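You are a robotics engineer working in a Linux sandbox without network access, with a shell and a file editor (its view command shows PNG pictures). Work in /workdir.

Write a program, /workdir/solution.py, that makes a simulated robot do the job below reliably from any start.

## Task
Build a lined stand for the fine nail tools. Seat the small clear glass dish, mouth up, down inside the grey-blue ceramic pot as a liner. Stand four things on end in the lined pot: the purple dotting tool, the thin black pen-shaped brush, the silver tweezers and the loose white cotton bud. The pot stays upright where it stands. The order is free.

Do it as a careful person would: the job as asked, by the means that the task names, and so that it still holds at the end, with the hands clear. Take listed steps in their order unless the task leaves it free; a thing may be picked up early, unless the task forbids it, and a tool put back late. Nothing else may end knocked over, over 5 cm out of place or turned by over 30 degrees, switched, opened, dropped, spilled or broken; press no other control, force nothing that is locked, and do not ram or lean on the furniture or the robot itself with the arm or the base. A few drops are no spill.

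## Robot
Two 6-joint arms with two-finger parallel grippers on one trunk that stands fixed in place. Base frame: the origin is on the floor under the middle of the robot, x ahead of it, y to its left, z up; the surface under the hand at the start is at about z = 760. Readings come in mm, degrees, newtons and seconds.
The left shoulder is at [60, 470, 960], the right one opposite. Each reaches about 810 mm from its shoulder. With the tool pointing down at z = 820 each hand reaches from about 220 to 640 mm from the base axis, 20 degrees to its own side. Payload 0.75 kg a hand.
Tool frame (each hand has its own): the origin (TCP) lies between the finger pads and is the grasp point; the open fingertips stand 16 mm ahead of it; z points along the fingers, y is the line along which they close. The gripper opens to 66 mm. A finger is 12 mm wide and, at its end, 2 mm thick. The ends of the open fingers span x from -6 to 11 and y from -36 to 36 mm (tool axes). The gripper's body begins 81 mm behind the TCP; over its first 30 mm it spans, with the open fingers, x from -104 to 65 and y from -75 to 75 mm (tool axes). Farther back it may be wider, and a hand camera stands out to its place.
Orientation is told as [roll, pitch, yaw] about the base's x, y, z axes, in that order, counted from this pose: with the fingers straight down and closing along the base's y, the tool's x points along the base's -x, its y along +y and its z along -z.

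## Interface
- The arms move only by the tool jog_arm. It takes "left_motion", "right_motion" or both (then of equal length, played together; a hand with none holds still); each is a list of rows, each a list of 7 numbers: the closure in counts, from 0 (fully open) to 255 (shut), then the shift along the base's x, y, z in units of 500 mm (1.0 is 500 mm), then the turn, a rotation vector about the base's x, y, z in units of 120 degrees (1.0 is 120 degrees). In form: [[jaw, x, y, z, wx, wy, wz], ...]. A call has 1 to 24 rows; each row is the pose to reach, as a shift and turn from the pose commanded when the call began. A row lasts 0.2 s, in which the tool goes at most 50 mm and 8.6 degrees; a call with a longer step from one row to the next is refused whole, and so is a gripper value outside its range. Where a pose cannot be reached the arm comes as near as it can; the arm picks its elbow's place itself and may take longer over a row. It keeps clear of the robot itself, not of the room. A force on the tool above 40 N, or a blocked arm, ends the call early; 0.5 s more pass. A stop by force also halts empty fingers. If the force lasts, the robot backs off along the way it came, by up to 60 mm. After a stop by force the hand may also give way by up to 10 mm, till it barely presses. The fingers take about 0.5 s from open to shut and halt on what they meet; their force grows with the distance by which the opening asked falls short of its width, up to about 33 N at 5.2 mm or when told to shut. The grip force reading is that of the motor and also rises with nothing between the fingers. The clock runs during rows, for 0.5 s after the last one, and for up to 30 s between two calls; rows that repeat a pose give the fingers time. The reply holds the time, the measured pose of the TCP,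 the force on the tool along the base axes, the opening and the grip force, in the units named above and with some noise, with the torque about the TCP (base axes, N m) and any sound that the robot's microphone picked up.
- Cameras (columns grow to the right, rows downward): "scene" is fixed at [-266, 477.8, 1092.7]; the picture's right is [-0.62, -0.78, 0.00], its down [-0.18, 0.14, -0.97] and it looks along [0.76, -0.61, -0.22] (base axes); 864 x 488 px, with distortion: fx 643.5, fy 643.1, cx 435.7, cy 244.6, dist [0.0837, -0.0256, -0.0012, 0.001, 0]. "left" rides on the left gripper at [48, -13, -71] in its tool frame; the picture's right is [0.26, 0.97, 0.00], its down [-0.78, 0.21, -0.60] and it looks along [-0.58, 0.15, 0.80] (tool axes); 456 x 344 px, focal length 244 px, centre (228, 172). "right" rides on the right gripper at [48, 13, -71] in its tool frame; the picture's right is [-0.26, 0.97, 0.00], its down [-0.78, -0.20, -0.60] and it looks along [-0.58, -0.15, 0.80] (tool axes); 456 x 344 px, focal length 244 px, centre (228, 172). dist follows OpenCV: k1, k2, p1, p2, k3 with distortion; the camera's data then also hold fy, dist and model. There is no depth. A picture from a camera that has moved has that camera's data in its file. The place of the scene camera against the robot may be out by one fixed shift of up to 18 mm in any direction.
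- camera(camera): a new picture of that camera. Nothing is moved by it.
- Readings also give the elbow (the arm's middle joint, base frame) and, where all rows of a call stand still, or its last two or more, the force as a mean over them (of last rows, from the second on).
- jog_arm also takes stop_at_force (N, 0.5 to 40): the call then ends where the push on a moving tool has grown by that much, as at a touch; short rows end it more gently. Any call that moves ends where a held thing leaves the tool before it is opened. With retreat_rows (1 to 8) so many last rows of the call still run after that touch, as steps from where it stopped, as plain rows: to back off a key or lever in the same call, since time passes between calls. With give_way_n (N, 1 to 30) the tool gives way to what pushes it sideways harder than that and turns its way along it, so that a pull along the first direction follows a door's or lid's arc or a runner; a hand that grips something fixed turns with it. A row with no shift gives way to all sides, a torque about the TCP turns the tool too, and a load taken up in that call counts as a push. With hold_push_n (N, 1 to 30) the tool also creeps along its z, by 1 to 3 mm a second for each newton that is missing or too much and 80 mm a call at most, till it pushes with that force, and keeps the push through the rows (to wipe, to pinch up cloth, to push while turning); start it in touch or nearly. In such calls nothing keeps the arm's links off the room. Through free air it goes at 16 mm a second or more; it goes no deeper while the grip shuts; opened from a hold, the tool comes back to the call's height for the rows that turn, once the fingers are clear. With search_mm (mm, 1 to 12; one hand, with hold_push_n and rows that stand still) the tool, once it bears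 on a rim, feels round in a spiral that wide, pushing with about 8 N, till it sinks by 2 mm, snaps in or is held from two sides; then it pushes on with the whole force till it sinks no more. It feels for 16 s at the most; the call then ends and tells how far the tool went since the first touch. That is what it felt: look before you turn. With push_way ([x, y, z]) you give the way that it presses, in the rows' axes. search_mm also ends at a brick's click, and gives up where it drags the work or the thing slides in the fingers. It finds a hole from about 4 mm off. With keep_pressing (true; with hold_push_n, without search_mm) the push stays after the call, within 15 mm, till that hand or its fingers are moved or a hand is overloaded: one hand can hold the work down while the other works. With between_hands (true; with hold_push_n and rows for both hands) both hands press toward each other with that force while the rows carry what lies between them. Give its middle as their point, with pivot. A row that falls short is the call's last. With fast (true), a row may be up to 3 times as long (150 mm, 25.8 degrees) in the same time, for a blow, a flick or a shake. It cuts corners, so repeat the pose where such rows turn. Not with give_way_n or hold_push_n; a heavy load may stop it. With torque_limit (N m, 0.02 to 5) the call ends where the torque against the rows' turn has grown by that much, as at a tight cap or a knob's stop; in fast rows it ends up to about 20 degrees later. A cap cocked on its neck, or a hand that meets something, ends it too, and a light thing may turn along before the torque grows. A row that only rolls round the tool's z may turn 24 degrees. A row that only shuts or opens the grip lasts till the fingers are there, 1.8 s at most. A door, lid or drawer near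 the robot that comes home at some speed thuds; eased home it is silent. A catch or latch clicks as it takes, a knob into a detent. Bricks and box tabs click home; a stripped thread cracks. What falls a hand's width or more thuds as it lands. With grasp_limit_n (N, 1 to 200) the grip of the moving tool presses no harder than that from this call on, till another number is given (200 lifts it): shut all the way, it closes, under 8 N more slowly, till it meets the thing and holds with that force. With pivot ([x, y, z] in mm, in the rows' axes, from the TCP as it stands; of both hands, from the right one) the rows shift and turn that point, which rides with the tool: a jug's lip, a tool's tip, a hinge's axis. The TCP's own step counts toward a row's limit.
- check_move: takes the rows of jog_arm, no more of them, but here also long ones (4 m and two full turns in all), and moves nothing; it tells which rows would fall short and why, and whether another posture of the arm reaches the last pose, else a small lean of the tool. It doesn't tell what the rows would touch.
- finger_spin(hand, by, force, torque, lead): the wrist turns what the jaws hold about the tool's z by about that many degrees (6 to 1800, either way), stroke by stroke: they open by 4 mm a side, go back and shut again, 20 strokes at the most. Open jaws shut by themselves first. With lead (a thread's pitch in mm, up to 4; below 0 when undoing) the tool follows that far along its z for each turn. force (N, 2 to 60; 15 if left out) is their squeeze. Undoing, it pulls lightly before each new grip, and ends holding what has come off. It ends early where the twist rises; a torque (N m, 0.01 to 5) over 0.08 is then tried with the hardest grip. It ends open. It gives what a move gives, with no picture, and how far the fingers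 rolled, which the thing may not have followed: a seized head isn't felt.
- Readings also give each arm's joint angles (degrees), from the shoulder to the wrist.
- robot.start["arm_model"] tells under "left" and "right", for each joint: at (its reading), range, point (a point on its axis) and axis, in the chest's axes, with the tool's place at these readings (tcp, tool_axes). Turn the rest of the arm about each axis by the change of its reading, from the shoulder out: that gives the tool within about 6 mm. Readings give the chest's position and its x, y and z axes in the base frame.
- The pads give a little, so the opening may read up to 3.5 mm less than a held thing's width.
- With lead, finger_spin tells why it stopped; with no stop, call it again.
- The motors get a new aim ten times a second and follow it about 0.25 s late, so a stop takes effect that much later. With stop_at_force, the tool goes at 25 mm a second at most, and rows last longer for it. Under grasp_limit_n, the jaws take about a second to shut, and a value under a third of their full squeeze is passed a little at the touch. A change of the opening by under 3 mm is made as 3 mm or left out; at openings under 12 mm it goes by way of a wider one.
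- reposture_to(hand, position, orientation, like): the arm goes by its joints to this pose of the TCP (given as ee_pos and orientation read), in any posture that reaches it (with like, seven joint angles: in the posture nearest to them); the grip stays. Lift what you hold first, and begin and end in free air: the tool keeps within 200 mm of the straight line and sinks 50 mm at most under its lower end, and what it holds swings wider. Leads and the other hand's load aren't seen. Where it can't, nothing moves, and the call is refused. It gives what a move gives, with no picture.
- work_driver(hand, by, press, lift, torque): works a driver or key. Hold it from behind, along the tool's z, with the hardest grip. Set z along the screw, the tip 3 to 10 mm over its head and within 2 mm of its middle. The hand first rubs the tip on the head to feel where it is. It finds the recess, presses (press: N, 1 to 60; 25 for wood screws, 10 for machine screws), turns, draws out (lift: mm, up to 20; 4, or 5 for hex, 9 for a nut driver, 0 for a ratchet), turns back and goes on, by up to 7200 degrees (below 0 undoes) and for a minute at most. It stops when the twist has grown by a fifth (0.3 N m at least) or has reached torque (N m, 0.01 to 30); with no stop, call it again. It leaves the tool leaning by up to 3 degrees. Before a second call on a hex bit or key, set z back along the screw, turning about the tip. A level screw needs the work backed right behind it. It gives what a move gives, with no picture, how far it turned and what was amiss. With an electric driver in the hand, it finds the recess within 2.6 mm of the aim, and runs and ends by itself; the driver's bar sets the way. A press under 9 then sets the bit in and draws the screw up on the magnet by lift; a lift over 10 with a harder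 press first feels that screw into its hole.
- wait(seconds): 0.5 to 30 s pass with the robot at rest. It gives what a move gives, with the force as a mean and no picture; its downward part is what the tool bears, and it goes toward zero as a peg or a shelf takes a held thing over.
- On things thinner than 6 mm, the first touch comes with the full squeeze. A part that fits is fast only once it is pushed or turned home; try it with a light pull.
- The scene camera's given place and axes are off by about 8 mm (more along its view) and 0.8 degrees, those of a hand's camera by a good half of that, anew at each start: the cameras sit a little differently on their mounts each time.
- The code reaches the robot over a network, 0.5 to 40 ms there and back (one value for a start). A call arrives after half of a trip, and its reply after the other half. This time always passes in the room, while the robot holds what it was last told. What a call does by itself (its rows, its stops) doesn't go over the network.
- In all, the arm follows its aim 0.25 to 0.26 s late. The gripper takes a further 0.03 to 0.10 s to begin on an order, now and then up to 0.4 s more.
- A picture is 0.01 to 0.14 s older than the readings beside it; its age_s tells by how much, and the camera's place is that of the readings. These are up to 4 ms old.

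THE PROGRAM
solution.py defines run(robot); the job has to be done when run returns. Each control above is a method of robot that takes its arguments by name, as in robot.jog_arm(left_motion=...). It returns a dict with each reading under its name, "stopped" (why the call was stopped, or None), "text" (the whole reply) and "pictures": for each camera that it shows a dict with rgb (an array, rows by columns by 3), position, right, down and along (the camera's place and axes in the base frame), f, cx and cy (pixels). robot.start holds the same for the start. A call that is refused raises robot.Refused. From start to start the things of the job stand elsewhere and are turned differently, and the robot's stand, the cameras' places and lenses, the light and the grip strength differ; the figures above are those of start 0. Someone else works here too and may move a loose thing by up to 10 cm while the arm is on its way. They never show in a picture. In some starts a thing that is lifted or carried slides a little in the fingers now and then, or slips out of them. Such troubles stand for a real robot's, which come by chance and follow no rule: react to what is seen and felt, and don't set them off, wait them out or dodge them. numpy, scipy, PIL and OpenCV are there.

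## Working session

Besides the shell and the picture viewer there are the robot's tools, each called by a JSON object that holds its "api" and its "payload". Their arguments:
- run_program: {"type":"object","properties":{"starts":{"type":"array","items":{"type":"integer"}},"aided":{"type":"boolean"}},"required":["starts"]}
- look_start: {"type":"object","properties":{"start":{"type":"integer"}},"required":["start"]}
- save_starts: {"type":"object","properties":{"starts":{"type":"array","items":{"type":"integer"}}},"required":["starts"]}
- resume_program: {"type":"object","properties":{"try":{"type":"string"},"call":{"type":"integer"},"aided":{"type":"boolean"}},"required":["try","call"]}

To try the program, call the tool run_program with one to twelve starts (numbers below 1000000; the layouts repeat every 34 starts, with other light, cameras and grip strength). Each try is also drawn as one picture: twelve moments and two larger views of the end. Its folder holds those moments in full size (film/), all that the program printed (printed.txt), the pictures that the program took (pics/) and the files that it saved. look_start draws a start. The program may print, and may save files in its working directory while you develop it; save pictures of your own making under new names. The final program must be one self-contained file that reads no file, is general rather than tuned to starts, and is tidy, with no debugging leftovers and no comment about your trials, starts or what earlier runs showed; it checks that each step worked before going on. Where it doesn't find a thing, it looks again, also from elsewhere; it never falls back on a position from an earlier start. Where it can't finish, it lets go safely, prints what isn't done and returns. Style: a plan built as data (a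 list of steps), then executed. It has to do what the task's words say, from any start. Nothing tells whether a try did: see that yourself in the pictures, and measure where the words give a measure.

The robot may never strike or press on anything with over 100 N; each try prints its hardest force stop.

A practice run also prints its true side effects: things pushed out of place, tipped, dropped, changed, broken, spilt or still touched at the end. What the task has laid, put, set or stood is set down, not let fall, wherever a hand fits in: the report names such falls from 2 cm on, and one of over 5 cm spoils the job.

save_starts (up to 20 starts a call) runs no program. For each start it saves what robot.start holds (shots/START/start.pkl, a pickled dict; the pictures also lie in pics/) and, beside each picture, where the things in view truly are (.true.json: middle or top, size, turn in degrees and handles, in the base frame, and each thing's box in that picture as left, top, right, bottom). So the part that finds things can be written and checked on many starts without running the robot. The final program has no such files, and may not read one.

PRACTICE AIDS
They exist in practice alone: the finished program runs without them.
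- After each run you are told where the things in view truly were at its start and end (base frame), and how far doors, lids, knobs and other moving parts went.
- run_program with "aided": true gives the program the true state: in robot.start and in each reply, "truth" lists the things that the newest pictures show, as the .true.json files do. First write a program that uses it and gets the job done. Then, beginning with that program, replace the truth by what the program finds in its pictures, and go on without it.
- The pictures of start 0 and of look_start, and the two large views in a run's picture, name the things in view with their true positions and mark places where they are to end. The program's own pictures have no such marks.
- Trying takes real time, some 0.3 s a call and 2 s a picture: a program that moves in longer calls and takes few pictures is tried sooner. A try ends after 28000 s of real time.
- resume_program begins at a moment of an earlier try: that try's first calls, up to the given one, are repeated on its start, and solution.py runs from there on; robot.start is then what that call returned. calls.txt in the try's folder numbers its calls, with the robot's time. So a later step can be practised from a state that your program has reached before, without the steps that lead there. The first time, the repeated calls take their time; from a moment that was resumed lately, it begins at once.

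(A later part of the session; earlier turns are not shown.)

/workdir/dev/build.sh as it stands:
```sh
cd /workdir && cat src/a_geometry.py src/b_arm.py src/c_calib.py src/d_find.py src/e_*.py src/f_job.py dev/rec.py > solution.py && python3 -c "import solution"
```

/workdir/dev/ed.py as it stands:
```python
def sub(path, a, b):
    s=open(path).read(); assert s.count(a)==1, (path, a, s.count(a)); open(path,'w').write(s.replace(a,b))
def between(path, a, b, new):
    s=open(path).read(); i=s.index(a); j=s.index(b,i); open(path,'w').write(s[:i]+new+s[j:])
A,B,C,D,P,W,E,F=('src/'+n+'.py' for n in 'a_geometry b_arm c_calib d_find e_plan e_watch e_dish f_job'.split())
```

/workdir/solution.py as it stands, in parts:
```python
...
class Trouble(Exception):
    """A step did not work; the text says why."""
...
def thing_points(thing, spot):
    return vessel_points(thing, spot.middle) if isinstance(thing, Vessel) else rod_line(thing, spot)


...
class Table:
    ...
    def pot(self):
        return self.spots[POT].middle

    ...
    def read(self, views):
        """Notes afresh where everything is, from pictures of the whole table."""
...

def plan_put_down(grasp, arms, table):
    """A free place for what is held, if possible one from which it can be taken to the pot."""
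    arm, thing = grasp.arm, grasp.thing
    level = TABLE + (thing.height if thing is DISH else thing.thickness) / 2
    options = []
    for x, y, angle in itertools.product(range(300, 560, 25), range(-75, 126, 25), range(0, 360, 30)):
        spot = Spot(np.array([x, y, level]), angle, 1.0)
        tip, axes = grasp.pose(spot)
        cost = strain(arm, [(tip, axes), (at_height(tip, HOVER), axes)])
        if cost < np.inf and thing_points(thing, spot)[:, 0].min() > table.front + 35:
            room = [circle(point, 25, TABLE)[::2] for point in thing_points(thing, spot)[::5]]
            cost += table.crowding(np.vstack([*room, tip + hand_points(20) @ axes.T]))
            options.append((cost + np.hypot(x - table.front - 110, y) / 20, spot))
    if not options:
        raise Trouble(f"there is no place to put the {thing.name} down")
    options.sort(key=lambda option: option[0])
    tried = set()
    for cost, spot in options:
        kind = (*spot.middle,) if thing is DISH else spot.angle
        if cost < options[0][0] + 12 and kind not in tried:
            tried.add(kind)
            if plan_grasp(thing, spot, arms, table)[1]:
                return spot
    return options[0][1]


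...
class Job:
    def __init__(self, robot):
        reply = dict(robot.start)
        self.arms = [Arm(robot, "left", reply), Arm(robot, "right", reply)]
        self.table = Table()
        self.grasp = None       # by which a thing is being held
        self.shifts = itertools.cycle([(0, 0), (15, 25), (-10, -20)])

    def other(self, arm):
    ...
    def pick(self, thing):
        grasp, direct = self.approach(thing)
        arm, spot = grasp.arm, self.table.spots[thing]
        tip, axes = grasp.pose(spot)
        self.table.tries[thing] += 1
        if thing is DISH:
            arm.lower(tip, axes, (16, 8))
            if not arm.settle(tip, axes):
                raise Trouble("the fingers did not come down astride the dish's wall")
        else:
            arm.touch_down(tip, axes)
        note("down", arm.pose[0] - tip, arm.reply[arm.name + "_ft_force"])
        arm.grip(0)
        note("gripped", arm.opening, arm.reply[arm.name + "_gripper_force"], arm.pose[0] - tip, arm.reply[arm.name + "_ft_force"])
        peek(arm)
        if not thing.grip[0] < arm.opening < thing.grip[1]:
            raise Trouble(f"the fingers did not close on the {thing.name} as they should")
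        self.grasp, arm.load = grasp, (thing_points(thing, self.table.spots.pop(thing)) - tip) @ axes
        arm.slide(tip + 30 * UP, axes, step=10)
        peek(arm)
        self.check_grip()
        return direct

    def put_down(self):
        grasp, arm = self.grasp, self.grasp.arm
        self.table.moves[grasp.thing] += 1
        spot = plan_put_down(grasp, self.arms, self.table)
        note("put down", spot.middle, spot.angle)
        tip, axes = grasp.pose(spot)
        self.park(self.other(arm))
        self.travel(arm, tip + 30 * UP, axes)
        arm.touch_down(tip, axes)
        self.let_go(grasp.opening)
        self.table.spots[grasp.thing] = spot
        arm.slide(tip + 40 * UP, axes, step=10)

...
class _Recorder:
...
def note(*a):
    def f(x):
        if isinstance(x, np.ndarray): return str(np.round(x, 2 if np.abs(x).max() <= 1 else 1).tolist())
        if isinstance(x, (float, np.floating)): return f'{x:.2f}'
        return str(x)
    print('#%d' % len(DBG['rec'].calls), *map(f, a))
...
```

{"api": "run_program", "payload": {"starts": [9,34,35,36,37,38,39,40,41,46], "aided": true}}

```text
start 9: the program ran to its end; ended at 591 s after 355 calls; force stops 0; side effects: none; picture: runs/015_start9/film.png
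truly, at the start (base frame, mm): glass dish middle [462.0, 57.0, 774.0], turned 129.0 degrees; tool pot middle [447.0, 147.0, 795.0], turned 133.0 degrees; dotting tool middle [383.0, 157.0, 764.0], turned -90.0 degrees; clean-up brush middle [340.0, 167.0, 764.0], turned -90.0 degrees; decal tweezers middle [339.0, -150.0, 765.0], turned 123.0 degrees; cotton bud middle [340.0, 10.0, 762.0], turned 0.0 degrees; tweezers arm middle [338.0, -158.0, 764.0], turned to -0.0 degrees (shut 0.0, open 4.0); practice nail on the grey stand middle [533.0, 215.0, 778.0], turned -78.0 degrees; practice nail on the white stand middle [540.0, 270.0, 778.0], turned -95.0 degrees; polish brush cap middle [555.0, -155.0, 798.0], turned -115.0 degrees; practice nail on the pink stand middle [550.0, 355.0, 777.0], turned -86.0 degrees; practice nail on the black stand middle [600.0, 275.0, 778.0], turned -104.0 degrees; silver stamping polish middle [555.0, -65.0, 785.0], turned -80.0 degrees; polish brush cap middle [565.0, -215.0, 798.0], turned -101.0 degrees; blue stamping polish middle [555.0, -155.0, 783.0], turned -115.0 degrees; practice nail on the yellow stand middle [555.0, 415.0, 777.0], turned -68.0 degrees
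truly, at the end (base frame, mm): glass dish middle [445.0, 151.0, 780.0], turned 119.0 degrees; tool pot middle [447.0, 147.0, 795.0], turned 133.0 degrees; dotting tool middle [461.0, 150.0, 831.0], turned -5.0 degrees; clean-up brush middle [469.0, 148.0, 829.0], turned -8.0 degrees; decal tweezers middle [460.0, 159.0, 824.0], turned 45.0 degrees; cotton bud middle [464.0, 146.0, 807.0], turned -86.0 degrees; tweezers arm middle [462.0, 160.0, 817.0], turned to -0.0 degrees (shut 0.0, open 4.0); polish brush cap middle [570.0, -280.0, 798.0], turned -59.0 degrees; gel polish bottle middle [570.0, -280.0, 783.0], turned -59.0 degrees; polish brush cap middle [565.0, -215.0, 798.0], turned -101.0 degrees; white stamping polish middle [565.0, -215.0, 783.0], turned -101.0 degrees; polish brush cap middle [555.0, -155.0, 798.0], turned -115.0 degrees
truly, parts that move: tweezers arm turns from 0 (shut) to 4 (open) degrees: -0 at the start, -0 to 4.2 on the way, -0 at the end; jelly stamper head slides from 0 (shut) to 4 (open) mm: -0 at the start, -0 to -0 on the way, -0 at the end; sticky roll turns from 0 (shut) to 360 (open) degrees: -0 at the start, -0 to -0 on the way, -0 at the end
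Done: the lined pot holds all four things.

start 34: the program ran to its end; ended at 434 s after 260 calls; force stops 0; side effects: none; picture: runs/015_start34/film.png
truly, at the start (base frame, mm): glass dish middle [457.0, -33.0, 774.0], turned -80.0 degrees; tool pot middle [449.0, 83.0, 795.0], turned -166.0 degrees; dotting tool middle [383.0, 157.0, 764.0], turned -90.0 degrees; clean-up brush middle [340.0, 167.0, 764.0], turned -90.0 degrees; decal tweezers middle [398.0, -104.0, 765.0], turned -73.0 degrees; cotton bud middle [340.0, 10.0, 762.0], turned 0.0 degrees; tweezers arm middle [401.0, -97.0, 764.0], turned to -0.0 degrees (shut 0.0, open 4.0); polish brush cap middle [555.0, -155.0, 798.0], turned -115.0 degrees; polish brush cap middle [565.0, -215.0, 798.0], turned -101.0 degrees; silver stamping polish middle [555.0, -65.0, 785.0], turned -80.0 degrees; blue stamping polish middle [555.0, -155.0, 783.0], turned -115.0 degrees; white stamping polish middle [565.0, -215.0, 783.0], turned -101.0 degrees; polish brush cap middle [570.0, -280.0, 798.0], turned -59.0 degrees; polish brush cap middle [625.0, -160.0, 798.0], turned -87.0 degrees; gel polish bottle middle [570.0, -280.0, 783.0], turned -59.0 degrees; polish brush cap middle [635.0, -220.0, 798.0], turned -73.0 degrees
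truly, at the end (base frame, mm): tool pot middle [449.0, 83.0, 795.0], turned -166.0 degrees; dotting tool middle [463.0, 86.0, 830.0], turned -19.0 degrees; clean-up brush middle [469.0, 75.0, 828.0], turned -9.0 degrees; decal tweezers middle [468.0, 84.0, 823.0], turned -1.0 degrees; polish brush cap middle [570.0, -280.0, 798.0], turned -59.0 degrees; practice nail on the yellow stand middle [555.0, 415.0, 777.0], turned -68.0 degrees; practice nail on the pink stand middle [550.0, 355.0, 777.0], turned -86.0 degrees; practice nail on the white stand middle [540.0, 270.0, 778.0], turned -95.0 degrees; polish brush cap middle [565.0, -215.0, 798.0], turned -101.0 degrees; gel polish bottle middle [570.0, -280.0, 783.0], turned -59.0 degrees; practice nail on the grey stand middle [533.0, 215.0, 778.0], turned -78.0 degrees; white stamping polish middle [565.0, -215.0, 783.0], turned -101.0 degrees; practice nail on the green stand middle [610.0, 355.0, 777.0], turned -77.0 degrees; polish brush cap middle [555.0, -155.0, 798.0], turned -115.0 degrees; tweezers arm middle [465.0, 89.0, 817.0], turned to -0.0 degrees (shut 0.0, open 4.0); practice nail on the black stand middle [600.0, 275.0, 778.0], turned -104.0 degrees
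truly, parts that move: tweezers arm turns from 0 (shut) to 4 (open) degrees: -0 at the start, -0 to 4.2 on the way, -0 at the end; jelly stamper head slides from 0 (shut) to 4 (open) mm: -0 at the start, -0 to -0 on the way, -0 at the end
Done: the lined pot holds all four things.

start 35: the program ran to its end; ended at 525 s after 313 calls; force stops 0; side effects: none; picture: runs/015_start35/film.png
truly, at the start (base frame, mm): glass dish middle [377.0, 9.0, 774.0], turned 12.0 degrees; tool pot middle [440.0, 104.0, 795.0], turned 92.0 degrees; dotting tool middle [383.0, 157.0, 764.0], turned -90.0 degrees; clean-up brush middle [340.0, 167.0, 764.0], turned -90.0 degrees; decal tweezers middle [308.0, -152.0, 765.0], turned -98.0 degrees; cotton bud middle [340.0, 10.0, 762.0], turned 0.0 degrees; tweezers arm middle [314.0, -146.0, 764.0], turned to -0.0 degrees (shut 0.0, open 4.0); practice nail on the grey stand middle [533.0, 215.0, 778.0], turned -78.0 degrees; polish brush cap middle [555.0, -155.0, 798.0], turned -115.0 degrees; practice nail on the white stand middle [540.0, 270.0, 778.0], turned -95.0 degrees; silver stamping polish middle [555.0, -65.0, 785.0], turned -80.0 degrees; polish brush cap middle [565.0, -215.0, 798.0], turned -101.0 degrees; blue stamping polish middle [555.0, -155.0, 783.0], turned -115.0 degrees; white stamping polish middle [565.0, -215.0, 783.0], turned -101.0 degrees; practice nail on the pink stand middle [550.0, 355.0, 777.0], turned -86.0 degrees; practice nail on the black stand middle [600.0, 275.0, 778.0], turned -104.0 degrees
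truly, at the end (base frame, mm): tool pot middle [440.0, 104.0, 795.0], turned 92.0 degrees; dotting tool middle [454.0, 95.0, 829.0], turned -13.0 degrees; clean-up brush middle [456.0, 87.0, 829.0], turned 19.0 degrees; polish brush cap middle [570.0, -280.0, 798.0], turned -59.0 degrees; polish brush cap middle [565.0, -215.0, 798.0], turned -101.0 degrees; gel polish bottle middle [570.0, -280.0, 783.0], turned -59.0 degrees; practice nail on the green stand middle [610.0, 355.0, 777.0], turned -77.0 degrees; white stamping polish middle [565.0, -215.0, 783.0], turned -101.0 degrees; polish brush cap middle [555.0, -155.0, 798.0], turned -115.0 degrees; practice nail on the purple stand middle [622.0, 418.0, 777.0], turned -98.0 degrees; practice nail on the black stand middle [600.0, 275.0, 778.0], turned -104.0 degrees; polish brush cap middle [635.0, -220.0, 798.0], turned -73.0 degrees; blue stamping polish middle [555.0, -155.0, 783.0], turned -115.0 degrees
truly, parts that move: tweezers arm turns from 0 (shut) to 4 (open) degrees: -0 at the start, -0 to 4.2 on the way, -0 at the end; jelly stamper head slides from 0 (shut) to 4 (open) mm: -0 at the start, -0 to -0 on the way, -0 at the end
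Done: the lined pot holds all four things.

start 36: the program ran to its end; ended at 436 s after 263 calls; force stops 0; side effects: none; picture: runs/015_start36/film.png
truly, at the start (base frame, mm): glass dish middle [358.0, -10.0, 774.0], turned -23.0 degrees; tool pot middle [503.0, 107.0, 795.0], turned 96.0 degrees; dotting tool middle [433.0, 157.0, 764.0], turned -90.0 degrees; clean-up brush middle [390.0, 168.0, 764.0], turned -90.0 degrees; decal tweezers middle [491.0, -174.0, 765.0], turned -56.0 degrees; cotton bud middle [390.0, 10.0, 762.0], turned 0.0 degrees; tweezers arm middle [491.0, -166.0, 764.0], turned to -0.0 degrees (shut 0.0, open 4.0); polish brush cap middle [605.0, -155.0, 798.0], turned -115.0 degrees; polish brush cap middle [615.0, -215.0, 798.0], turned -101.0 degrees; practice nail on the grey stand middle [583.0, 215.0, 778.0], turned -78.0 degrees; blue stamping polish middle [605.0, -155.0, 783.0], turned -115.0 degrees; silver stamping polish middle [605.0, -65.0, 785.0], turned -80.0 degrees; practice nail on the white stand middle [590.0, 270.0, 778.0], turned -95.0 degrees; white stamping polish middle [615.0, -215.0, 783.0], turned -101.0 degrees; polish brush cap middle [620.0, -280.0, 798.0], turned -59.0 degrees; polish brush cap middle [675.0, -160.0, 798.0], turned -87.0 degrees
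truly, at the end (base frame, mm): tool pot middle [503.0, 107.0, 795.0], turned 96.0 degrees; dotting tool middle [517.0, 99.0, 833.0], turned -24.0 degrees; clean-up brush middle [524.0, 94.0, 833.0], turned 50.0 degrees; decal tweezers middle [523.0, 104.0, 822.0], turned -17.0 degrees; polish brush cap middle [620.0, -280.0, 798.0], turned -59.0 degrees; tweezers arm middle [518.0, 109.0, 818.0], turned to -0.0 degrees (shut 0.0, open 4.0); polish brush cap middle [615.0, -215.0, 798.0], turned -101.0 degrees; gel polish bottle middle [620.0, -280.0, 783.0], turned -59.0 degrees; practice nail on the grey stand middle [583.0, 215.0, 778.0], turned -78.0 degrees
truly, parts that move: tweezers arm turns from 0 (shut) to 4 (open) degrees: -0 at the start, -0 to 4.2 on the way, -0 at the end; jelly stamper head slides from 0 (shut) to 4 (open) mm: -0 at the start, -0 to -0 on the way, -0 at the end; sticky roll turns from 0 (shut) to 360 (open) degrees: -0 at the start, -0 to -0 on the way, -0 at the end
Done: the lined pot holds all four things.

start 37: the program ran to its end; ended at 432 s after 260 calls; force stops 0; side effects: none; picture: runs/015_start37/film.png
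truly, at the start (base frame, mm): glass dish middle [503.0, -22.0, 774.0], turned 134.0 degrees; tool pot middle [493.0, 74.0, 795.0], turned -54.0 degrees; dotting tool middle [433.0, 107.0, 764.0], turned -90.0 degrees; clean-up brush middle [390.0, 118.0, 764.0], turned -90.0 degrees; decal tweezers middle [425.0, -144.0, 765.0], turned 41.0 degrees; cotton bud middle [390.0, -40.0, 762.0], turned 0.0 degrees; tweezers arm middle [417.0, -145.0, 764.0], turned to -0.0 degrees (shut 0.0, open 4.0); polish brush cap middle [605.0, -205.0, 798.0], turned -115.0 degrees; practice nail on the grey stand middle [583.0, 165.0, 778.0], turned -78.0 degrees; silver stamping polish middle [605.0, -115.0, 785.0], turned -80.0 degrees; practice nail on the white stand middle [590.0, 220.0, 778.0], turned -95.0 degrees; blue stamping polish middle [605.0, -205.0, 783.0], turned -115.0 degrees; polish brush cap middle [615.0, -265.0, 798.0], turned -101.0 degrees; white stamping polish middle [615.0, -265.0, 783.0], turned -101.0 degrees; practice nail on the pink stand middle [600.0, 305.0, 777.0], turned -86.0 degrees; polish brush cap middle [675.0, -210.0, 798.0], turned -87.0 degrees
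truly, at the end (base frame, mm): tool pot middle [493.0, 74.0, 795.0], turned -54.0 degrees; dotting tool middle [507.0, 74.0, 831.0], turned -57.0 degrees; clean-up brush middle [514.0, 69.0, 828.0], turned 8.0 degrees; decal tweezers middle [513.0, 74.0, 823.0], turned 18.0 degrees; cotton bud middle [510.0, 65.0, 808.0], turned -64.0 degrees; polish brush cap middle [620.0, -330.0, 798.0], turned -59.0 degrees; practice nail on the yellow stand middle [605.0, 365.0, 777.0], turned -68.0 degrees; polish brush cap middle [615.0, -265.0, 798.0], turned -101.0 degrees; practice nail on the pink stand middle [600.0, 305.0, 777.0], turned -86.0 degrees; gel polish bottle middle [620.0, -330.0, 783.0], turned -59.0 degrees; polish brush cap middle [605.0, -205.0, 798.0], turned -115.0 degrees; practice nail on the white stand middle [590.0, 220.0, 778.0], turned -95.0 degrees
truly, parts that move: tweezers arm turns from 0 (shut) to 4 (open) degrees: -0 at the start, -0 to 4.2 on the way, -0 at the end; jelly stamper head slides from 0 (shut) to 4 (open) mm: -0 at the start, -0 to -0 on the way, -0 at the end; sticky roll turns from 0 (shut) to 360 (open) degrees: -0 at the start, -0 to -0 on the way, -0 at the end
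Done: the lined pot holds all four things.

start 38: the program ran to its end; ended at 410 s after 258 calls; force stops 0; side effects: none; picture: runs/015_start38/film.png
truly, at the start (base frame, mm): glass dish middle [433.0, -162.0, 774.0], turned 62.0 degrees; tool pot middle [554.0, -11.0, 795.0], turned -150.0 degrees; dotting tool middle [483.0, 57.0, 764.0], turned -90.0 degrees; clean-up brush middle [440.0, 67.0, 764.0], turned -90.0 degrees; decal tweezers middle [339.0, -190.0, 765.0], turned -94.0 degrees; cotton bud middle [440.0, -90.0, 762.0], turned 0.0 degrees; tweezers arm middle [344.0, -184.0, 764.0], turned to -0.0 degrees (shut 0.0, open 4.0); polish brush cap middle [655.0, -255.0, 798.0], turned -115.0 degrees; polish brush cap middle [665.0, -315.0, 798.0], turned -101.0 degrees; silver stamping polish middle [655.0, -165.0, 785.0], turned -80.0 degrees; blue stamping polish middle [655.0, -255.0, 783.0], turned -115.0 degrees; white stamping polish middle [665.0, -315.0, 783.0], turned -101.0 degrees; polish brush cap middle [670.0, -380.0, 798.0], turned -59.0 degrees; polish brush cap middle [725.0, -260.0, 798.0], turned -87.0 degrees; gel polish bottle middle [670.0, -380.0, 783.0], turned -59.0 degrees; polish brush cap middle [735.0, -320.0, 798.0], turned -73.0 degrees
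truly, at the end (base frame, mm): tool pot middle [554.0, -11.0, 795.0], turned -150.0 degrees; dotting tool middle [572.0, -7.0, 831.0], turned -14.0 degrees; clean-up brush middle [569.0, -30.0, 833.0], turned -6.0 degrees; decal tweezers middle [575.0, -16.0, 821.0], turned -43.0 degrees; cotton bud middle [572.0, -18.0, 808.0], turned 111.0 degrees; polish brush cap middle [670.0, -380.0, 798.0], turned -59.0 degrees; polish brush cap middle [665.0, -315.0, 798.0], turned -101.0 degrees; polish brush cap middle [655.0, -255.0, 798.0], turned -115.0 degrees
truly, parts that move: tweezers arm turns from 0 (shut) to 4 (open) degrees: -0 at the start, -0 to 4.2 on the way, -0 at the end; jelly stamper head slides from 0 (shut) to 4 (open) mm: -0 at the start, -0 to -0 on the way, -0 at the end; sticky roll turns from 0 (shut) to 360 (open) degrees: -0 at the start, -0 to -0 on the way, -0 at the end
Done: the lined pot holds all four things.

start 39: the program ran to its end; ended at 523 s after 313 calls; force stops 0; side effects: none; picture: runs/015_start39/film.png
truly, at the start (base frame, mm): glass dish middle [311.0, -24.0, 774.0], turned -165.0 degrees; tool pot middle [408.0, 45.0, 795.0], turned -177.0 degrees; dotting tool middle [383.0, 157.0, 764.0], turned -90.0 degrees; clean-up brush middle [340.0, 168.0, 764.0], turned -90.0 degrees; decal tweezers middle [462.0, -107.0, 765.0], turned 69.0 degrees; cotton bud middle [340.0, 10.0, 762.0], turned 0.0 degrees; tweezers arm middle [455.0, -111.0, 764.0], turned to -0.0 degrees (shut 0.0, open 4.0); polish brush cap middle [555.0, -155.0, 798.0], turned -115.0 degrees; polish brush cap middle [565.0, -215.0, 798.0], turned -101.0 degrees; silver stamping polish middle [555.0, -65.0, 785.0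], turned -80.0 degrees; practice nail on the grey stand middle [533.0, 215.0, 778.0], turned -78.0 degrees; blue stamping polish middle [555.0, -155.0, 783.0], turned -115.0 degrees; practice nail on the white stand middle [540.0, 270.0, 778.0], turned -95.0 degrees; white stamping polish middle [565.0, -215.0, 783.0], turned -101.0 degrees; polish brush cap middle [570.0, -280.0, 798.0], turned -59.0 degrees; polish brush cap middle [625.0, -160.0, 798.0], turned -87.0 degrees
truly, at the end (base frame, mm): tool pot middle [408.0, 45.0, 795.0], turned -177.0 degrees; dotting tool middle [413.0, 45.0, 839.0], turned 22.0 degrees; clean-up brush middle [428.0, 38.0, 831.0], turned 25.0 degrees; decal tweezers middle [424.0, 47.0, 820.0], turned 178.0 degrees; cotton bud middle [425.0, 40.0, 808.0], turned -40.0 degrees; polish brush cap middle [570.0, -280.0, 798.0], turned -59.0 degrees; practice nail on the pink stand middle [550.0, 355.0, 777.0], turned -86.0 degrees; practice nail on the yellow stand middle [555.0, 415.0, 777.0], turned -68.0 degrees; practice nail on the white stand middle [540.0, 270.0, 778.0], turned -95.0 degrees; gel polish bottle middle [570.0, -280.0, 783.0], turned -59.0 degrees; practice nail on the grey stand middle [533.0, 215.0, 778.0], turned -78.0 degrees; practice nail on the green stand middle [610.0, 355.0, 777.0], turned -77.0 degrees; practice nail on the purple stand middle [622.0, 418.0, 777.0], turned -98.0 degrees; practice nail on the black stand middle [600.0, 275.0, 778.0], turned -104.0 degrees; tweezers arm middle [427.0, 42.0, 826.0], turned to -0.0 degrees (shut 0.0, open 4.0); blue stamping polish middle [555.0, -155.0, 783.0], turned -115.0 degrees
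truly, parts that move: tweezers arm turns from 0 (shut) to 4 (open) degrees: -0 at the start, -0 to 4.2 on the way, -0 at the end; jelly stamper head slides from 0 (shut) to 4 (open) mm: -0 at the start, -0 to -0 on the way, -0 at the end; dispenser lid turns from 0 (shut) to 125 (open) degrees: 0 at the start, 0 to 0 on the way, 0 at the end
Done: the lined pot holds all four things.

start 40: the program ran to its end; ended at 615 s after 375 calls; force stops 0; side effects: none; picture: runs/015_start40/film.png
truly, at the start (base frame, mm): glass dish middle [377.0, -122.0, 774.0], turned 124.0 degrees; tool pot middle [445.0, 115.0, 795.0], turned 150.0 degrees; dotting tool middle [383.0, 157.0, 764.0], turned -90.0 degrees; clean-up brush middle [340.0, 168.0, 764.0], turned -90.0 degrees; decal tweezers middle [319.0, -124.0, 765.0], turned 103.0 degrees; cotton bud middle [340.0, 10.0, 762.0], turned 0.0 degrees; tweezers arm middle [315.0, -131.0, 764.0], turned to -0.0 degrees (shut 0.0, open 4.0); practice nail on the grey stand middle [533.0, 215.0, 778.0], turned -78.0 degrees; practice nail on the white stand middle [540.0, 270.0, 778.0], turned -95.0 degrees; practice nail on the pink stand middle [550.0, 355.0, 777.0], turned -86.0 degrees; polish brush cap middle [555.0, -155.0, 798.0], turned -115.0 degrees; practice nail on the black stand middle [600.0, 275.0, 778.0], turned -104.0 degrees; jelly stamper head middle [670.0, 265.0, 813.0], slid to -0.0 (shut 0.0, open 4.0); polish brush cap middle [565.0, -215.0, 798.0], turned -101.0 degrees; silver stamping polish middle [555.0, -65.0, 785.0], turned -80.0 degrees; practice nail on the yellow stand middle [555.0, 415.0, 777.0], turned -68.0 degrees
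truly, at the end (base frame, mm): tool pot middle [446.0, 115.0, 795.0], turned 150.0 degrees; dotting tool middle [461.0, 113.0, 830.0], turned -18.0 degrees; clean-up brush middle [463.0, 102.0, 829.0], turned 48.0 degrees; decal tweezers middle [466.0, 112.0, 820.0], turned -16.0 degrees; polish brush cap middle [570.0, -280.0, 798.0], turned -59.0 degrees; practice nail on the yellow stand middle [555.0, 415.0, 777.0], turned -68.0 degrees; practice nail on the pink stand middle [550.0, 355.0, 777.0], turned -86.0 degrees; practice nail on the white stand middle [540.0, 270.0, 778.0], turned -95.0 degrees; polish brush cap middle [565.0, -215.0, 798.0], turned -101.0 degrees; gel polish bottle middle [570.0, -280.0, 783.0], turned -59.0 degrees; practice nail on the grey stand middle [533.0, 215.0, 778.0], turned -78.0 degrees; polish brush cap middle [555.0, -155.0, 798.0], turned -115.0 degrees; practice nail on the green stand middle [610.0, 355.0, 777.0], turned -77.0 degrees; practice nail on the purple stand middle [622.0, 418.0, 777.0], turned -98.0 degrees; practice nail on the black stand middle [600.0, 275.0, 778.0], turned -104.0 degrees; blue stamping polish middle [555.0, -155.0, 783.0], turned -115.0 degrees
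truly, parts that move: tweezers arm turns from 0 (shut) to 4 (open) degrees: -0 at the start, -0 to 4.2 on the way, -0 at the end; jelly stamper head slides from 0 (shut) to 4 (open) mm: -0 at the start, -0 to -0 on the way, -0 at the end
The cotton bud is hard to see in the pot, but it is nowhere on the table.
Done: the lined pot holds all four things.

start 41: the program ran to its end; ended at 448 s after 266 calls; force stops 0; side effects: none; picture: runs/015_start41/film.png
truly, at the start (base frame, mm): glass dish middle [402.0, -16.0, 774.0], turned 162.0 degrees; tool pot middle [457.0, 115.0, 795.0], turned 77.0 degrees; dotting tool middle [383.0, 157.0, 764.0], turned -90.0 degrees; clean-up brush middle [340.0, 168.0, 764.0], turned -90.0 degrees; decal tweezers middle [397.0, -184.0, 765.0], turned -78.0 degrees; cotton bud middle [340.0, 10.0, 762.0], turned 0.0 degrees; tweezers arm middle [400.0, -177.0, 764.0], turned to -0.0 degrees (shut 0.0, open 4.0); polish brush cap middle [555.0, -155.0, 798.0], turned -115.0 degrees; polish brush cap middle [565.0, -215.0, 798.0], turned -101.0 degrees; blue stamping polish middle [555.0, -155.0, 783.0], turned -115.0 degrees; silver stamping polish middle [555.0, -65.0, 785.0], turned -80.0 degrees; white stamping polish middle [565.0, -215.0, 783.0], turned -101.0 degrees; polish brush cap middle [570.0, -280.0, 798.0], turned -59.0 degrees; polish brush cap middle [625.0, -160.0, 798.0], turned -87.0 degrees; gel polish bottle middle [570.0, -280.0, 783.0], turned -59.0 degrees; polish brush cap middle [635.0, -220.0, 798.0], turned -73.0 degrees
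truly, at the end (base frame, mm): tool pot middle [457.0, 115.0, 795.0], turned 77.0 degrees; dotting tool middle [469.0, 122.0, 831.0], turned 11.0 degrees; clean-up brush middle [477.0, 107.0, 827.0], turned -12.0 degrees; decal tweezers middle [471.0, 125.0, 820.0], turned -169.0 degrees; polish brush cap middle [570.0, -280.0, 798.0], turned -59.0 degrees; practice nail on the white stand middle [540.0, 270.0, 778.0], turned -95.0 degrees; polish brush cap middle [565.0, -215.0, 798.0], turned -101.0 degrees; gel polish bottle middle [570.0, -280.0, 783.0], turned -59.0 degrees; practice nail on the grey stand middle [533.0, 215.0, 778.0], turned -78.0 degrees; white stamping polish middle [565.0, -215.0, 783.0], turned -101.0 degrees; polish brush cap middle [555.0, -155.0, 798.0], turned -115.0 degrees; polish brush cap middle [635.0, -220.0, 798.0], turned -73.0 degrees; blue stamping polish middle [555.0, -155.0, 783.0], turned -115.0 degrees
truly, parts that move: tweezers arm turns from 0 (shut) to 4 (open) degrees: -0 at the start, -0 to 4.2 on the way, -0 at the end; jelly stamper head slides from 0 (shut) to 4 (open) mm: -0 at the start, -0 to -0 on the way, -0 at the end
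Done: the lined pot holds all four things.

start 46: the program ran to its end; ended at 555 s after 333 calls; force stops 0; side effects: none; picture: runs/015_start46/film.png
truly, at the start (base frame, mm): glass dish middle [486.0, -78.0, 774.0], turned -1.0 degrees; tool pot middle [513.0, 101.0, 795.0], turned 88.0 degrees; dotting tool middle [433.0, 107.0, 764.0], turned -90.0 degrees; clean-up brush middle [390.0, 118.0, 764.0], turned -90.0 degrees; decal tweezers middle [419.0, -67.0, 765.0], turned 88.0 degrees; cotton bud middle [390.0, -40.0, 762.0], turned 0.0 degrees; tweezers arm middle [414.0, -73.0, 764.0], turned to -0.0 degrees (shut 0.0, open 4.0); polish brush cap middle [605.0, -205.0, 798.0], turned -115.0 degrees; practice nail on the grey stand middle [583.0, 165.0, 778.0], turned -78.0 degrees; silver stamping polish middle [605.0, -115.0, 785.0], turned -80.0 degrees; practice nail on the white stand middle [590.0, 220.0, 778.0], turned -95.0 degrees; blue stamping polish middle [605.0, -205.0, 783.0], turned -115.0 degrees; polish brush cap middle [615.0, -265.0, 798.0], turned -101.0 degrees; white stamping polish middle [615.0, -265.0, 783.0], turned -101.0 degrees; practice nail on the pink stand middle [600.0, 305.0, 777.0], turned -86.0 degrees; polish brush cap middle [620.0, -330.0, 798.0], turned -59.0 degrees
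truly, at the end (base frame, mm): glass dish middle [514.0, 97.0, 780.0], turned -166.0 degrees; tool pot middle [513.0, 101.0, 795.0], turned 87.0 degrees; dotting tool middle [527.0, 100.0, 832.0], turned 21.0 degrees; clean-up brush middle [535.0, 96.0, 830.0], turned 26.0 degrees; decal tweezers middle [534.0, 101.0, 824.0], turned 18.0 degrees; cotton bud middle [531.0, 93.0, 809.0], turned -56.0 degrees; polish brush cap middle [620.0, -330.0, 798.0], turned -59.0 degrees; polish brush cap middle [615.0, -265.0, 798.0], turned -101.0 degrees; gel polish bottle middle [620.0, -330.0, 783.0], turned -59.0 degrees; polish brush cap middle [605.0, -205.0, 798.0], turned -115.0 degrees; white stamping polish middle [615.0, -265.0, 783.0], turned -101.0 degrees; tweezers arm middle [531.0, 105.0, 818.0], turned to -0.0 degrees (shut 0.0, open 4.0); blue stamping polish middle [605.0, -205.0, 783.0], turned -115.0 degrees
truly, parts that move: tweezers arm turns from 0 (shut) to 4 (open) degrees: -0 at the start, -0 to 4.2 on the way, -0 at the end; jelly stamper head slides from 0 (shut) to 4 (open) mm: -0 at the start, -0 to -0 on the way, -0 at the end; sticky roll turns from 0 (shut) to 360 (open) degrees: -0 at the start, -0 to -0 on the way, -0 at the end
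Done: the lined pot holds all four things.
```

```bash
cd /workdir && python3 dev/sm.py runs/015_start{9,34,35,36,37,38,39,40,41,46} | cut -c1-150
```

```text
015_start9 sv .56,.53,.95,.86,.82,.79 
  #62 gla L0 s0.54/1 d1.0,0.6,F3 g3.8 p1/0.34 pi0,-1,1,3/0.47 in1.3,0.6@-25 li0.57,0.73,0° 
  #103 cot L0 s0.75/0 GONE SEARCH 
  #151 cot L0 s0.81/1 d1.6,0.6,F6 g2.2 p1/0.34 h2/2°/31 in1.1,-1.3@786 st8 
  #192 twe L6 s0.44/9 SEARCH 
  #236 twe L6 s0.48/8 d2.4,1.2,F4 g1.0 p1/0.32 h5/-2°/20 in1.1,-0.7@780 st8 
  #277 bru L0 s0.80/1 d2.3,0.9,F6 g7.0 p0/0.34 h1/2°/58 in0.9,0.9@780 st23 
  #315 dot L3 s0.94/0 d0.5,0.8,F7 g6.7 p0/0.34 h4/0°/70 in0.5,0.9@780 st18
  END pot0 gl4,780/0 co17,807/157 de18,824/91 cl22,829/149 do14,831/155
015_start34 sv .57,.47,.94,.86,.85,.78 
  #62 gla L8 s0.38/0 d2.0,-2.7,F4 g3.8 p1/0.38 pi0,0,0,0/0.30 in0.8,-0.1@-25 li0.62,0.70,0° 
  #103 cot L0 s0.82/1 d0.9,0.9,F6 g1.9 p1/0.35 h1/0°/33 in0.4,-0.5@786 st8 
  #139 twe R0 s0.80/2 d0.7,0.2,F7 g1.1 p1/0.31 h3/-3°/51 in0.9,-1.1@780 st11 
  #179 bru L1 s0.82/0 d0.7,1.5,F3 g6.8 p0/0.29 h4/0°/75 in0.4,-1.2@780 st32 
  #219 dot L0 s0.94/0 d3.2,1.6,F6 g6.8 p0/0.35 h2/0°/70 in0.3,1.0@780 st16
  END pot0 gl3,780/0 co12,806/152 de19,823/62 cl22,828/149 do14,830/153
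015_start35 sv .55,.52,.95,.84,.80,.77 
  #62 gla L0 s0.54/0 GONE SEARCH 
  #110 gla L0 s0.62/0 d1.9,1.0,F4 g3.8 p0/0.39 pi0,-2,1,8/0.40 in0.4,0.1@-21 li0.59,0.74,0° 
  #152 cot L0 s0.77/0 d1.2,-0.2,F5 g1.1 p0/0.36 h1/0°/27 in2.0,-0.4@787 st8 
  #191 twe R2 s0.76/1 d1.7,-0.5,F5 g1.1 p2/0.35 h1/2°/34 in0.7,0.2@780 st12 
  #230 bru L1 s0.81/1 d1.1,-0.2,F5 g7.0 p3/0.34 h2/2°/71 in0.2,-0.7@780 st17 
  #272 dot L0 s0.94/1 d1.7,-0.1,F5 g7.0 p1/0.40 h4/2°/60 in0.9,-0.4@780 st11
  END pot0 gl5,780/0 co12,805/151 de18,819/79 cl23,829/149 do17,829/150
015_start36 sv .54,.49,.95,.87,.84,.71 
  #62 gla L0 s0.52/0 d0.7,-0.4,F5 g3.8 p1/0.37 pi-3,-3,1,2/0.44 in1.3,1.1@-26 li0.55,0.64,0° 
  #104 cot L0 s0.80/1 d1.2,-0.1,F3 g1.8 p1/0.36 h0/0°/37 in1.0,-0.2@787 st8 
  #142 twe R2 s0.84/2 d0.3,-0.1,F5 g0.2 p0/0.35 h1/4°/30 in2.1,2.2@782 st16 
  #180 bru L0 s0.82/2 d1.5,0.2,F3 g7.0 p0/0.31 h3/0°/65 in0.6,0.0@780 st22 
  #221 dot L0 s0.94/1 d1.9,0.8,F3 g7.0 p0/0.35 h1/2°/62 in0.6,-0.5@780 st31
  END pot0 gl4,780/0 co18,808/160 de20,822/71 cl25,833/161 do16,833/161
015_start37 sv .52,.46,.95,.85,.84,.72 
  #62 gla L12 s0.42/0 d0.7,-0.2,F3 g4.2 p1/0.35 pi-3,1,0,1/0.27 in0.3,-0.1@-26 li0.54,0.64,0° 
  #102 cot L0 s0.81/0 d1.4,-0.0,F5 g1.7 p1/0.33 h2/0°/31 in0.7,0.9@785 st9 
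  #139 twe R1 s0.75/2 d1.6,-0.1,F6 g1.1 p0/0.35 h19/-14°/44 h1/3°/46 in0.5,2.0@780 st12 
  #181 bru L0 s0.78/1 d2.4,0.7,F6 g7.0 p1/0.26 h4/0°/56 in1.0,-1.7@780 st31 
  #221 dot L0 s0.94/1 d1.5,0.7,F7 g7.0 p1/0.29 h4/-2°/59 in1.5,-1.6@780 st16
  END pot0 gl5,780/0 co19,808/161 de20,823/63 cl22,828/148 do14,831/155
015_start38 sv .51,.54,.93,.87,.85,.80 
  #62 gla R0 s0.55/0 d0.4,-0.2,F5 g3.5 p1/0.33 pi-3,-1,0,0/0.45 in0.8,-0.1@-19 li0.48,0.62,0° 
  #100 cot R0 s0.84/1 d1.1,0.8,F6 g1.6 p1/0.35 h1/0°/22 in1.9,-2.0@786 st8 
  #137 twe R1 s0.69/1 d0.4,0.9,F5 g0.0 p1/0.33 h5/-2°/33 in1.2,-0.5@780 st21 
  #176 bru L0 s0.82/1 d1.7,0.7,F5 g7.0 p1/0.35 h3/0°/49 in0.1,-0.5@780 st20 
  #218 dot L0 s0.94/1 d1.6,0.6,F6 g7.0 p0/0.34 h2/0°/41 in0.4,-0.6@780 st9
  END pot0 gl4,780/0 co19,808/20 de22,821/101 cl24,833/159 do18,831/155
015_start39 sv .56,.46,.95,.87,.79,.66 
  #62 gla L0 s0.53/0 d0.7,0.2,F4 g3.9 p0/0.39 pi0,-2,1,0/0.48 in0.3,-0.5@-27 li0.56,0.73,0° 
  #104 cot R0 s0.78/1 GONE SEARCH 
  #155 cot L0 s0.80/0 d2.5,0.5,F4 g2.7 p0/0.34 h3/-2°/44 in0.3,-0.3@784 st13 
  #192 twe R5 s0.79/0 d2.4,1.3,F8 g0.6 p1/0.25 h1/2°/53 in1.5,4.1@780 st10 
  #234 bru L5 s0.82/1 d2.0,0.7,F2 g7.2 p0/0.33 h1/2°/71 in1.1,-1.6@780 st28 
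  #273 dot L4 s0.95/1 d2.6,0.8,F6 g7.2 p2/0.34 h0/2°/77 in1.2,0.1@780 st13
  END pot0 gl0,780/0 co18,808/22 de16,820/58 cl21,831/155 do5,839/165
015_start40 sv .55,.53,.94,.84,.83,.80 
  #62 gla L15 s0.36/0 GONE SEARCH 
  #111 gla R0 relay s0.55/1 d0.8,1.7,F5 g3.8 put 
  #135 gla L0 s0.50/1 d0.6,-0.5,F6 g3.8 p0/0.35 pi0,0,-1,0/0.48 in0.8,1.5@-26 li0.59,0.75,0° 
  #178 cot L0 s0.76/1 d0.7,0.6,F9 g1.0 p1/0.32 h1/2°/24 in0.6,0.2@789 st4 SEARCH <<The cotton bud is hard to see in the pot, but it is nowhere on the 
  #256 twe R0 s0.82/3 d0.1,1.4,F5 g1.0 p1/0.35 h6/0°/51 in1.7,-1.2@780 st7 
  #293 bru L0 s0.79/1 d0.4,0.8,F5 g7.0 p3/0.22 h4/2°/62 in0.6,-1.1@780 st13 
  #334 dot L0 s0.94/0 d2.0,0.5,F8 g7.0 p1/0.35 h3/2°/65 in1.7,-0.6@780 st22
  END pot1 gl4,780/0 co13,806/153 de20,820/90 cl21,829/150 do15,830/153
015_start41 sv .53,.54,.95,.86,.81,.78 
  #62 gla L0 s0.51/0 d0.6,-1.1,F-3 g3.8 p0/0.37 pi0,0,0,-3/0.47 in1.3,-0.5@-26 li0.55,0.73,0° 
  #105 cot L0 s0.78/1 d1.1,0.1,F6 g1.7 p1/0.35 h0/0°/24 in0.8,0.9@787 st11 
  #142 twe R0 s0.74/3 d0.5,0.1,F7 g0.0 p2/0.35 h4/2°/45 in1.0,-1.6@780 st12 
  #182 bru L1 s0.81/1 d1.0,-0.0,F7 g7.0 p0/0.26 h4/0°/53 in0.8,-1.1@780 st23 
  #224 dot L0 s0.94/1 d3.0,0.3,F5 g7.0 p1/0.35 h5/-2°/61 in0.5,-1.2@780 st6
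  END pot0 gl5,780/0 co17,807/157 de17,820/58 cl22,827/147 do14,831/154
015_start46 sv .51,.43,.94,.87,.85,.77 
  #62 gla R0 relay s0.50/1 d0.9,0.7,F6 g3.8 put 
  #84 gla L18 s0.28/2 SEARCH 
  #130 gla L16 s0.25/1 d2.0,1.9,F4 g4.5 p1/0.35 pi9,-2,0,2/0.33 in0.8,-2.2@-25 li0.51,0.62,0° 
  #176 cot L0 s0.78/1 d0.9,1.6,F6 g1.6 p0/0.34 h0/0°/33 in0.9,-0.5@786 st7 
  #213 twe L5 s0.85/1 d5.0,2.4,F4 g1.0 p1/0.30 h1/3°/50 in1.6,-2.5@780 st17 
  #253 bru L0 s0.82/1 d4.5,1.8,F4 g7.0 p2/0.30 h3/0°/56 in1.3,-0.1@780 st23 
  #292 dot L0 s0.94/0 d1.8,1.5,F4 g7.0 p1/0.34 h5/-2°/64 in2.2,0.6@780 st8
  END pot0 gl4,780/0 co20,809/164 de21,824/66 cl23,830/152 do14,832/157
```

```bash
cd /workdir && python3 - <<'EOF'
exec(open('dev/ed.py').read())
sub(P,'''def plan_put_down(grasp, arms, table):
    """A free place for what is held, if possible one from which it can be taken to the pot."""
''','''def plan_put_down(grasp, arms, table):
    """A free place for what is held, if possible one from which it can be taken to the pot; or None."""
''')
sub(P,'''    if not options:
        raise Trouble(f"there is no place to put the {thing.name} down")
''','')
sub(P,"    return options[0][1]\n","    return options[0][1] if options else None\n")
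sub(F,"        spot = plan_put_down(grasp, self.arms, self.table)\n","        spot = plan_put_down(grasp, self.arms, self.table) or self.taken_from\n")
sub(F,'''        self.grasp = None       # by which a thing is being held
''','''        self.grasp = None       # by which a thing is being held
        self.taken_from = None
''')
sub(F,'''        self.grasp, arm.load = grasp, (thing_points(thing, self.table.spots.pop(thing)) - tip) @ axes
''','''        self.grasp, self.taken_from = grasp, self.table.spots.pop(thing)
        arm.load = (thing_points(thing, spot) - tip) @ axes
''')
EOF
cat > dev/drop.py <<'EOF'

# ---- practice only: drops each thing once
_init = Job.__init__
def _new(self, robot):
    _init(self, robot); DBG_JOB.append(self)
DBG_JOB = []
Job.__init__ = _new
_dropped, _count = set(), collections.Counter()
_get = _Recorder.__getattr__
def _dropping(self, name):
    call = _get(self, name)
    if name != 'jog_arm': return call
    def jog(**kw):
        g = DBG_JOB[0].grasp if DBG_JOB else None
        if g is None or g.thing in _dropped or g.arm.name + '_motion' not in kw: return call(**kw)
        key = g.arm.name + '_motion'
        _count[g.thing] += 1
        if _count[g.thing] < MODE: return call(**kw)
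        _dropped.add(g.thing)
        rows = kw[key] if MODE == 1 else kw[key][:int(len(kw[key]) * 0.6)]
        call(**{key: rows})
        call(**{key: [[200, 0, 0, 0, 0, 0, 0]] * 4})
        r = dict(call(**{key: [[255, 0, 0, 0, 0, 0, 0]] * 3}))
        note('DROP', g.thing.name)
        if TELL: r['stopped'] = 'the held thing left the tool'
        return r
    return jog
_Recorder.__getattr__ = _dropping
_run2 = run
def run(robot):
    global MODE, TELL
    k = int(round(robot.start['left_ee_pos'][0] * 10))
    MODE, TELL = 1 + k % 2, k // 2 % 3 > 0
    print('MODE', MODE, TELL)
    _run2(robot)
EOF
sh dev/build.sh && cat dev/drop.py >> solution.py && python3 -c "import solution"; grep -h "left the tool" runs/*/calls.txt runs/*/printed.txt runs/*/log.txt 2>/dev/null | head -5 | cut -c1-300
```

```text
<run_path>.Trouble: the left arm was stopped: stopped in row 5 (left hand): the held thing left the tool; the commanded pose is now the measured one
<run_path>.Trouble: the left arm was stopped: stopped in row 5 (left hand): the held thing left the tool; the commanded pose is now the measured one
<run_path>.Trouble: the left arm was stopped: stopped in row 5 (left hand): the held thing left the tool; the commanded pose is now the measured one
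```

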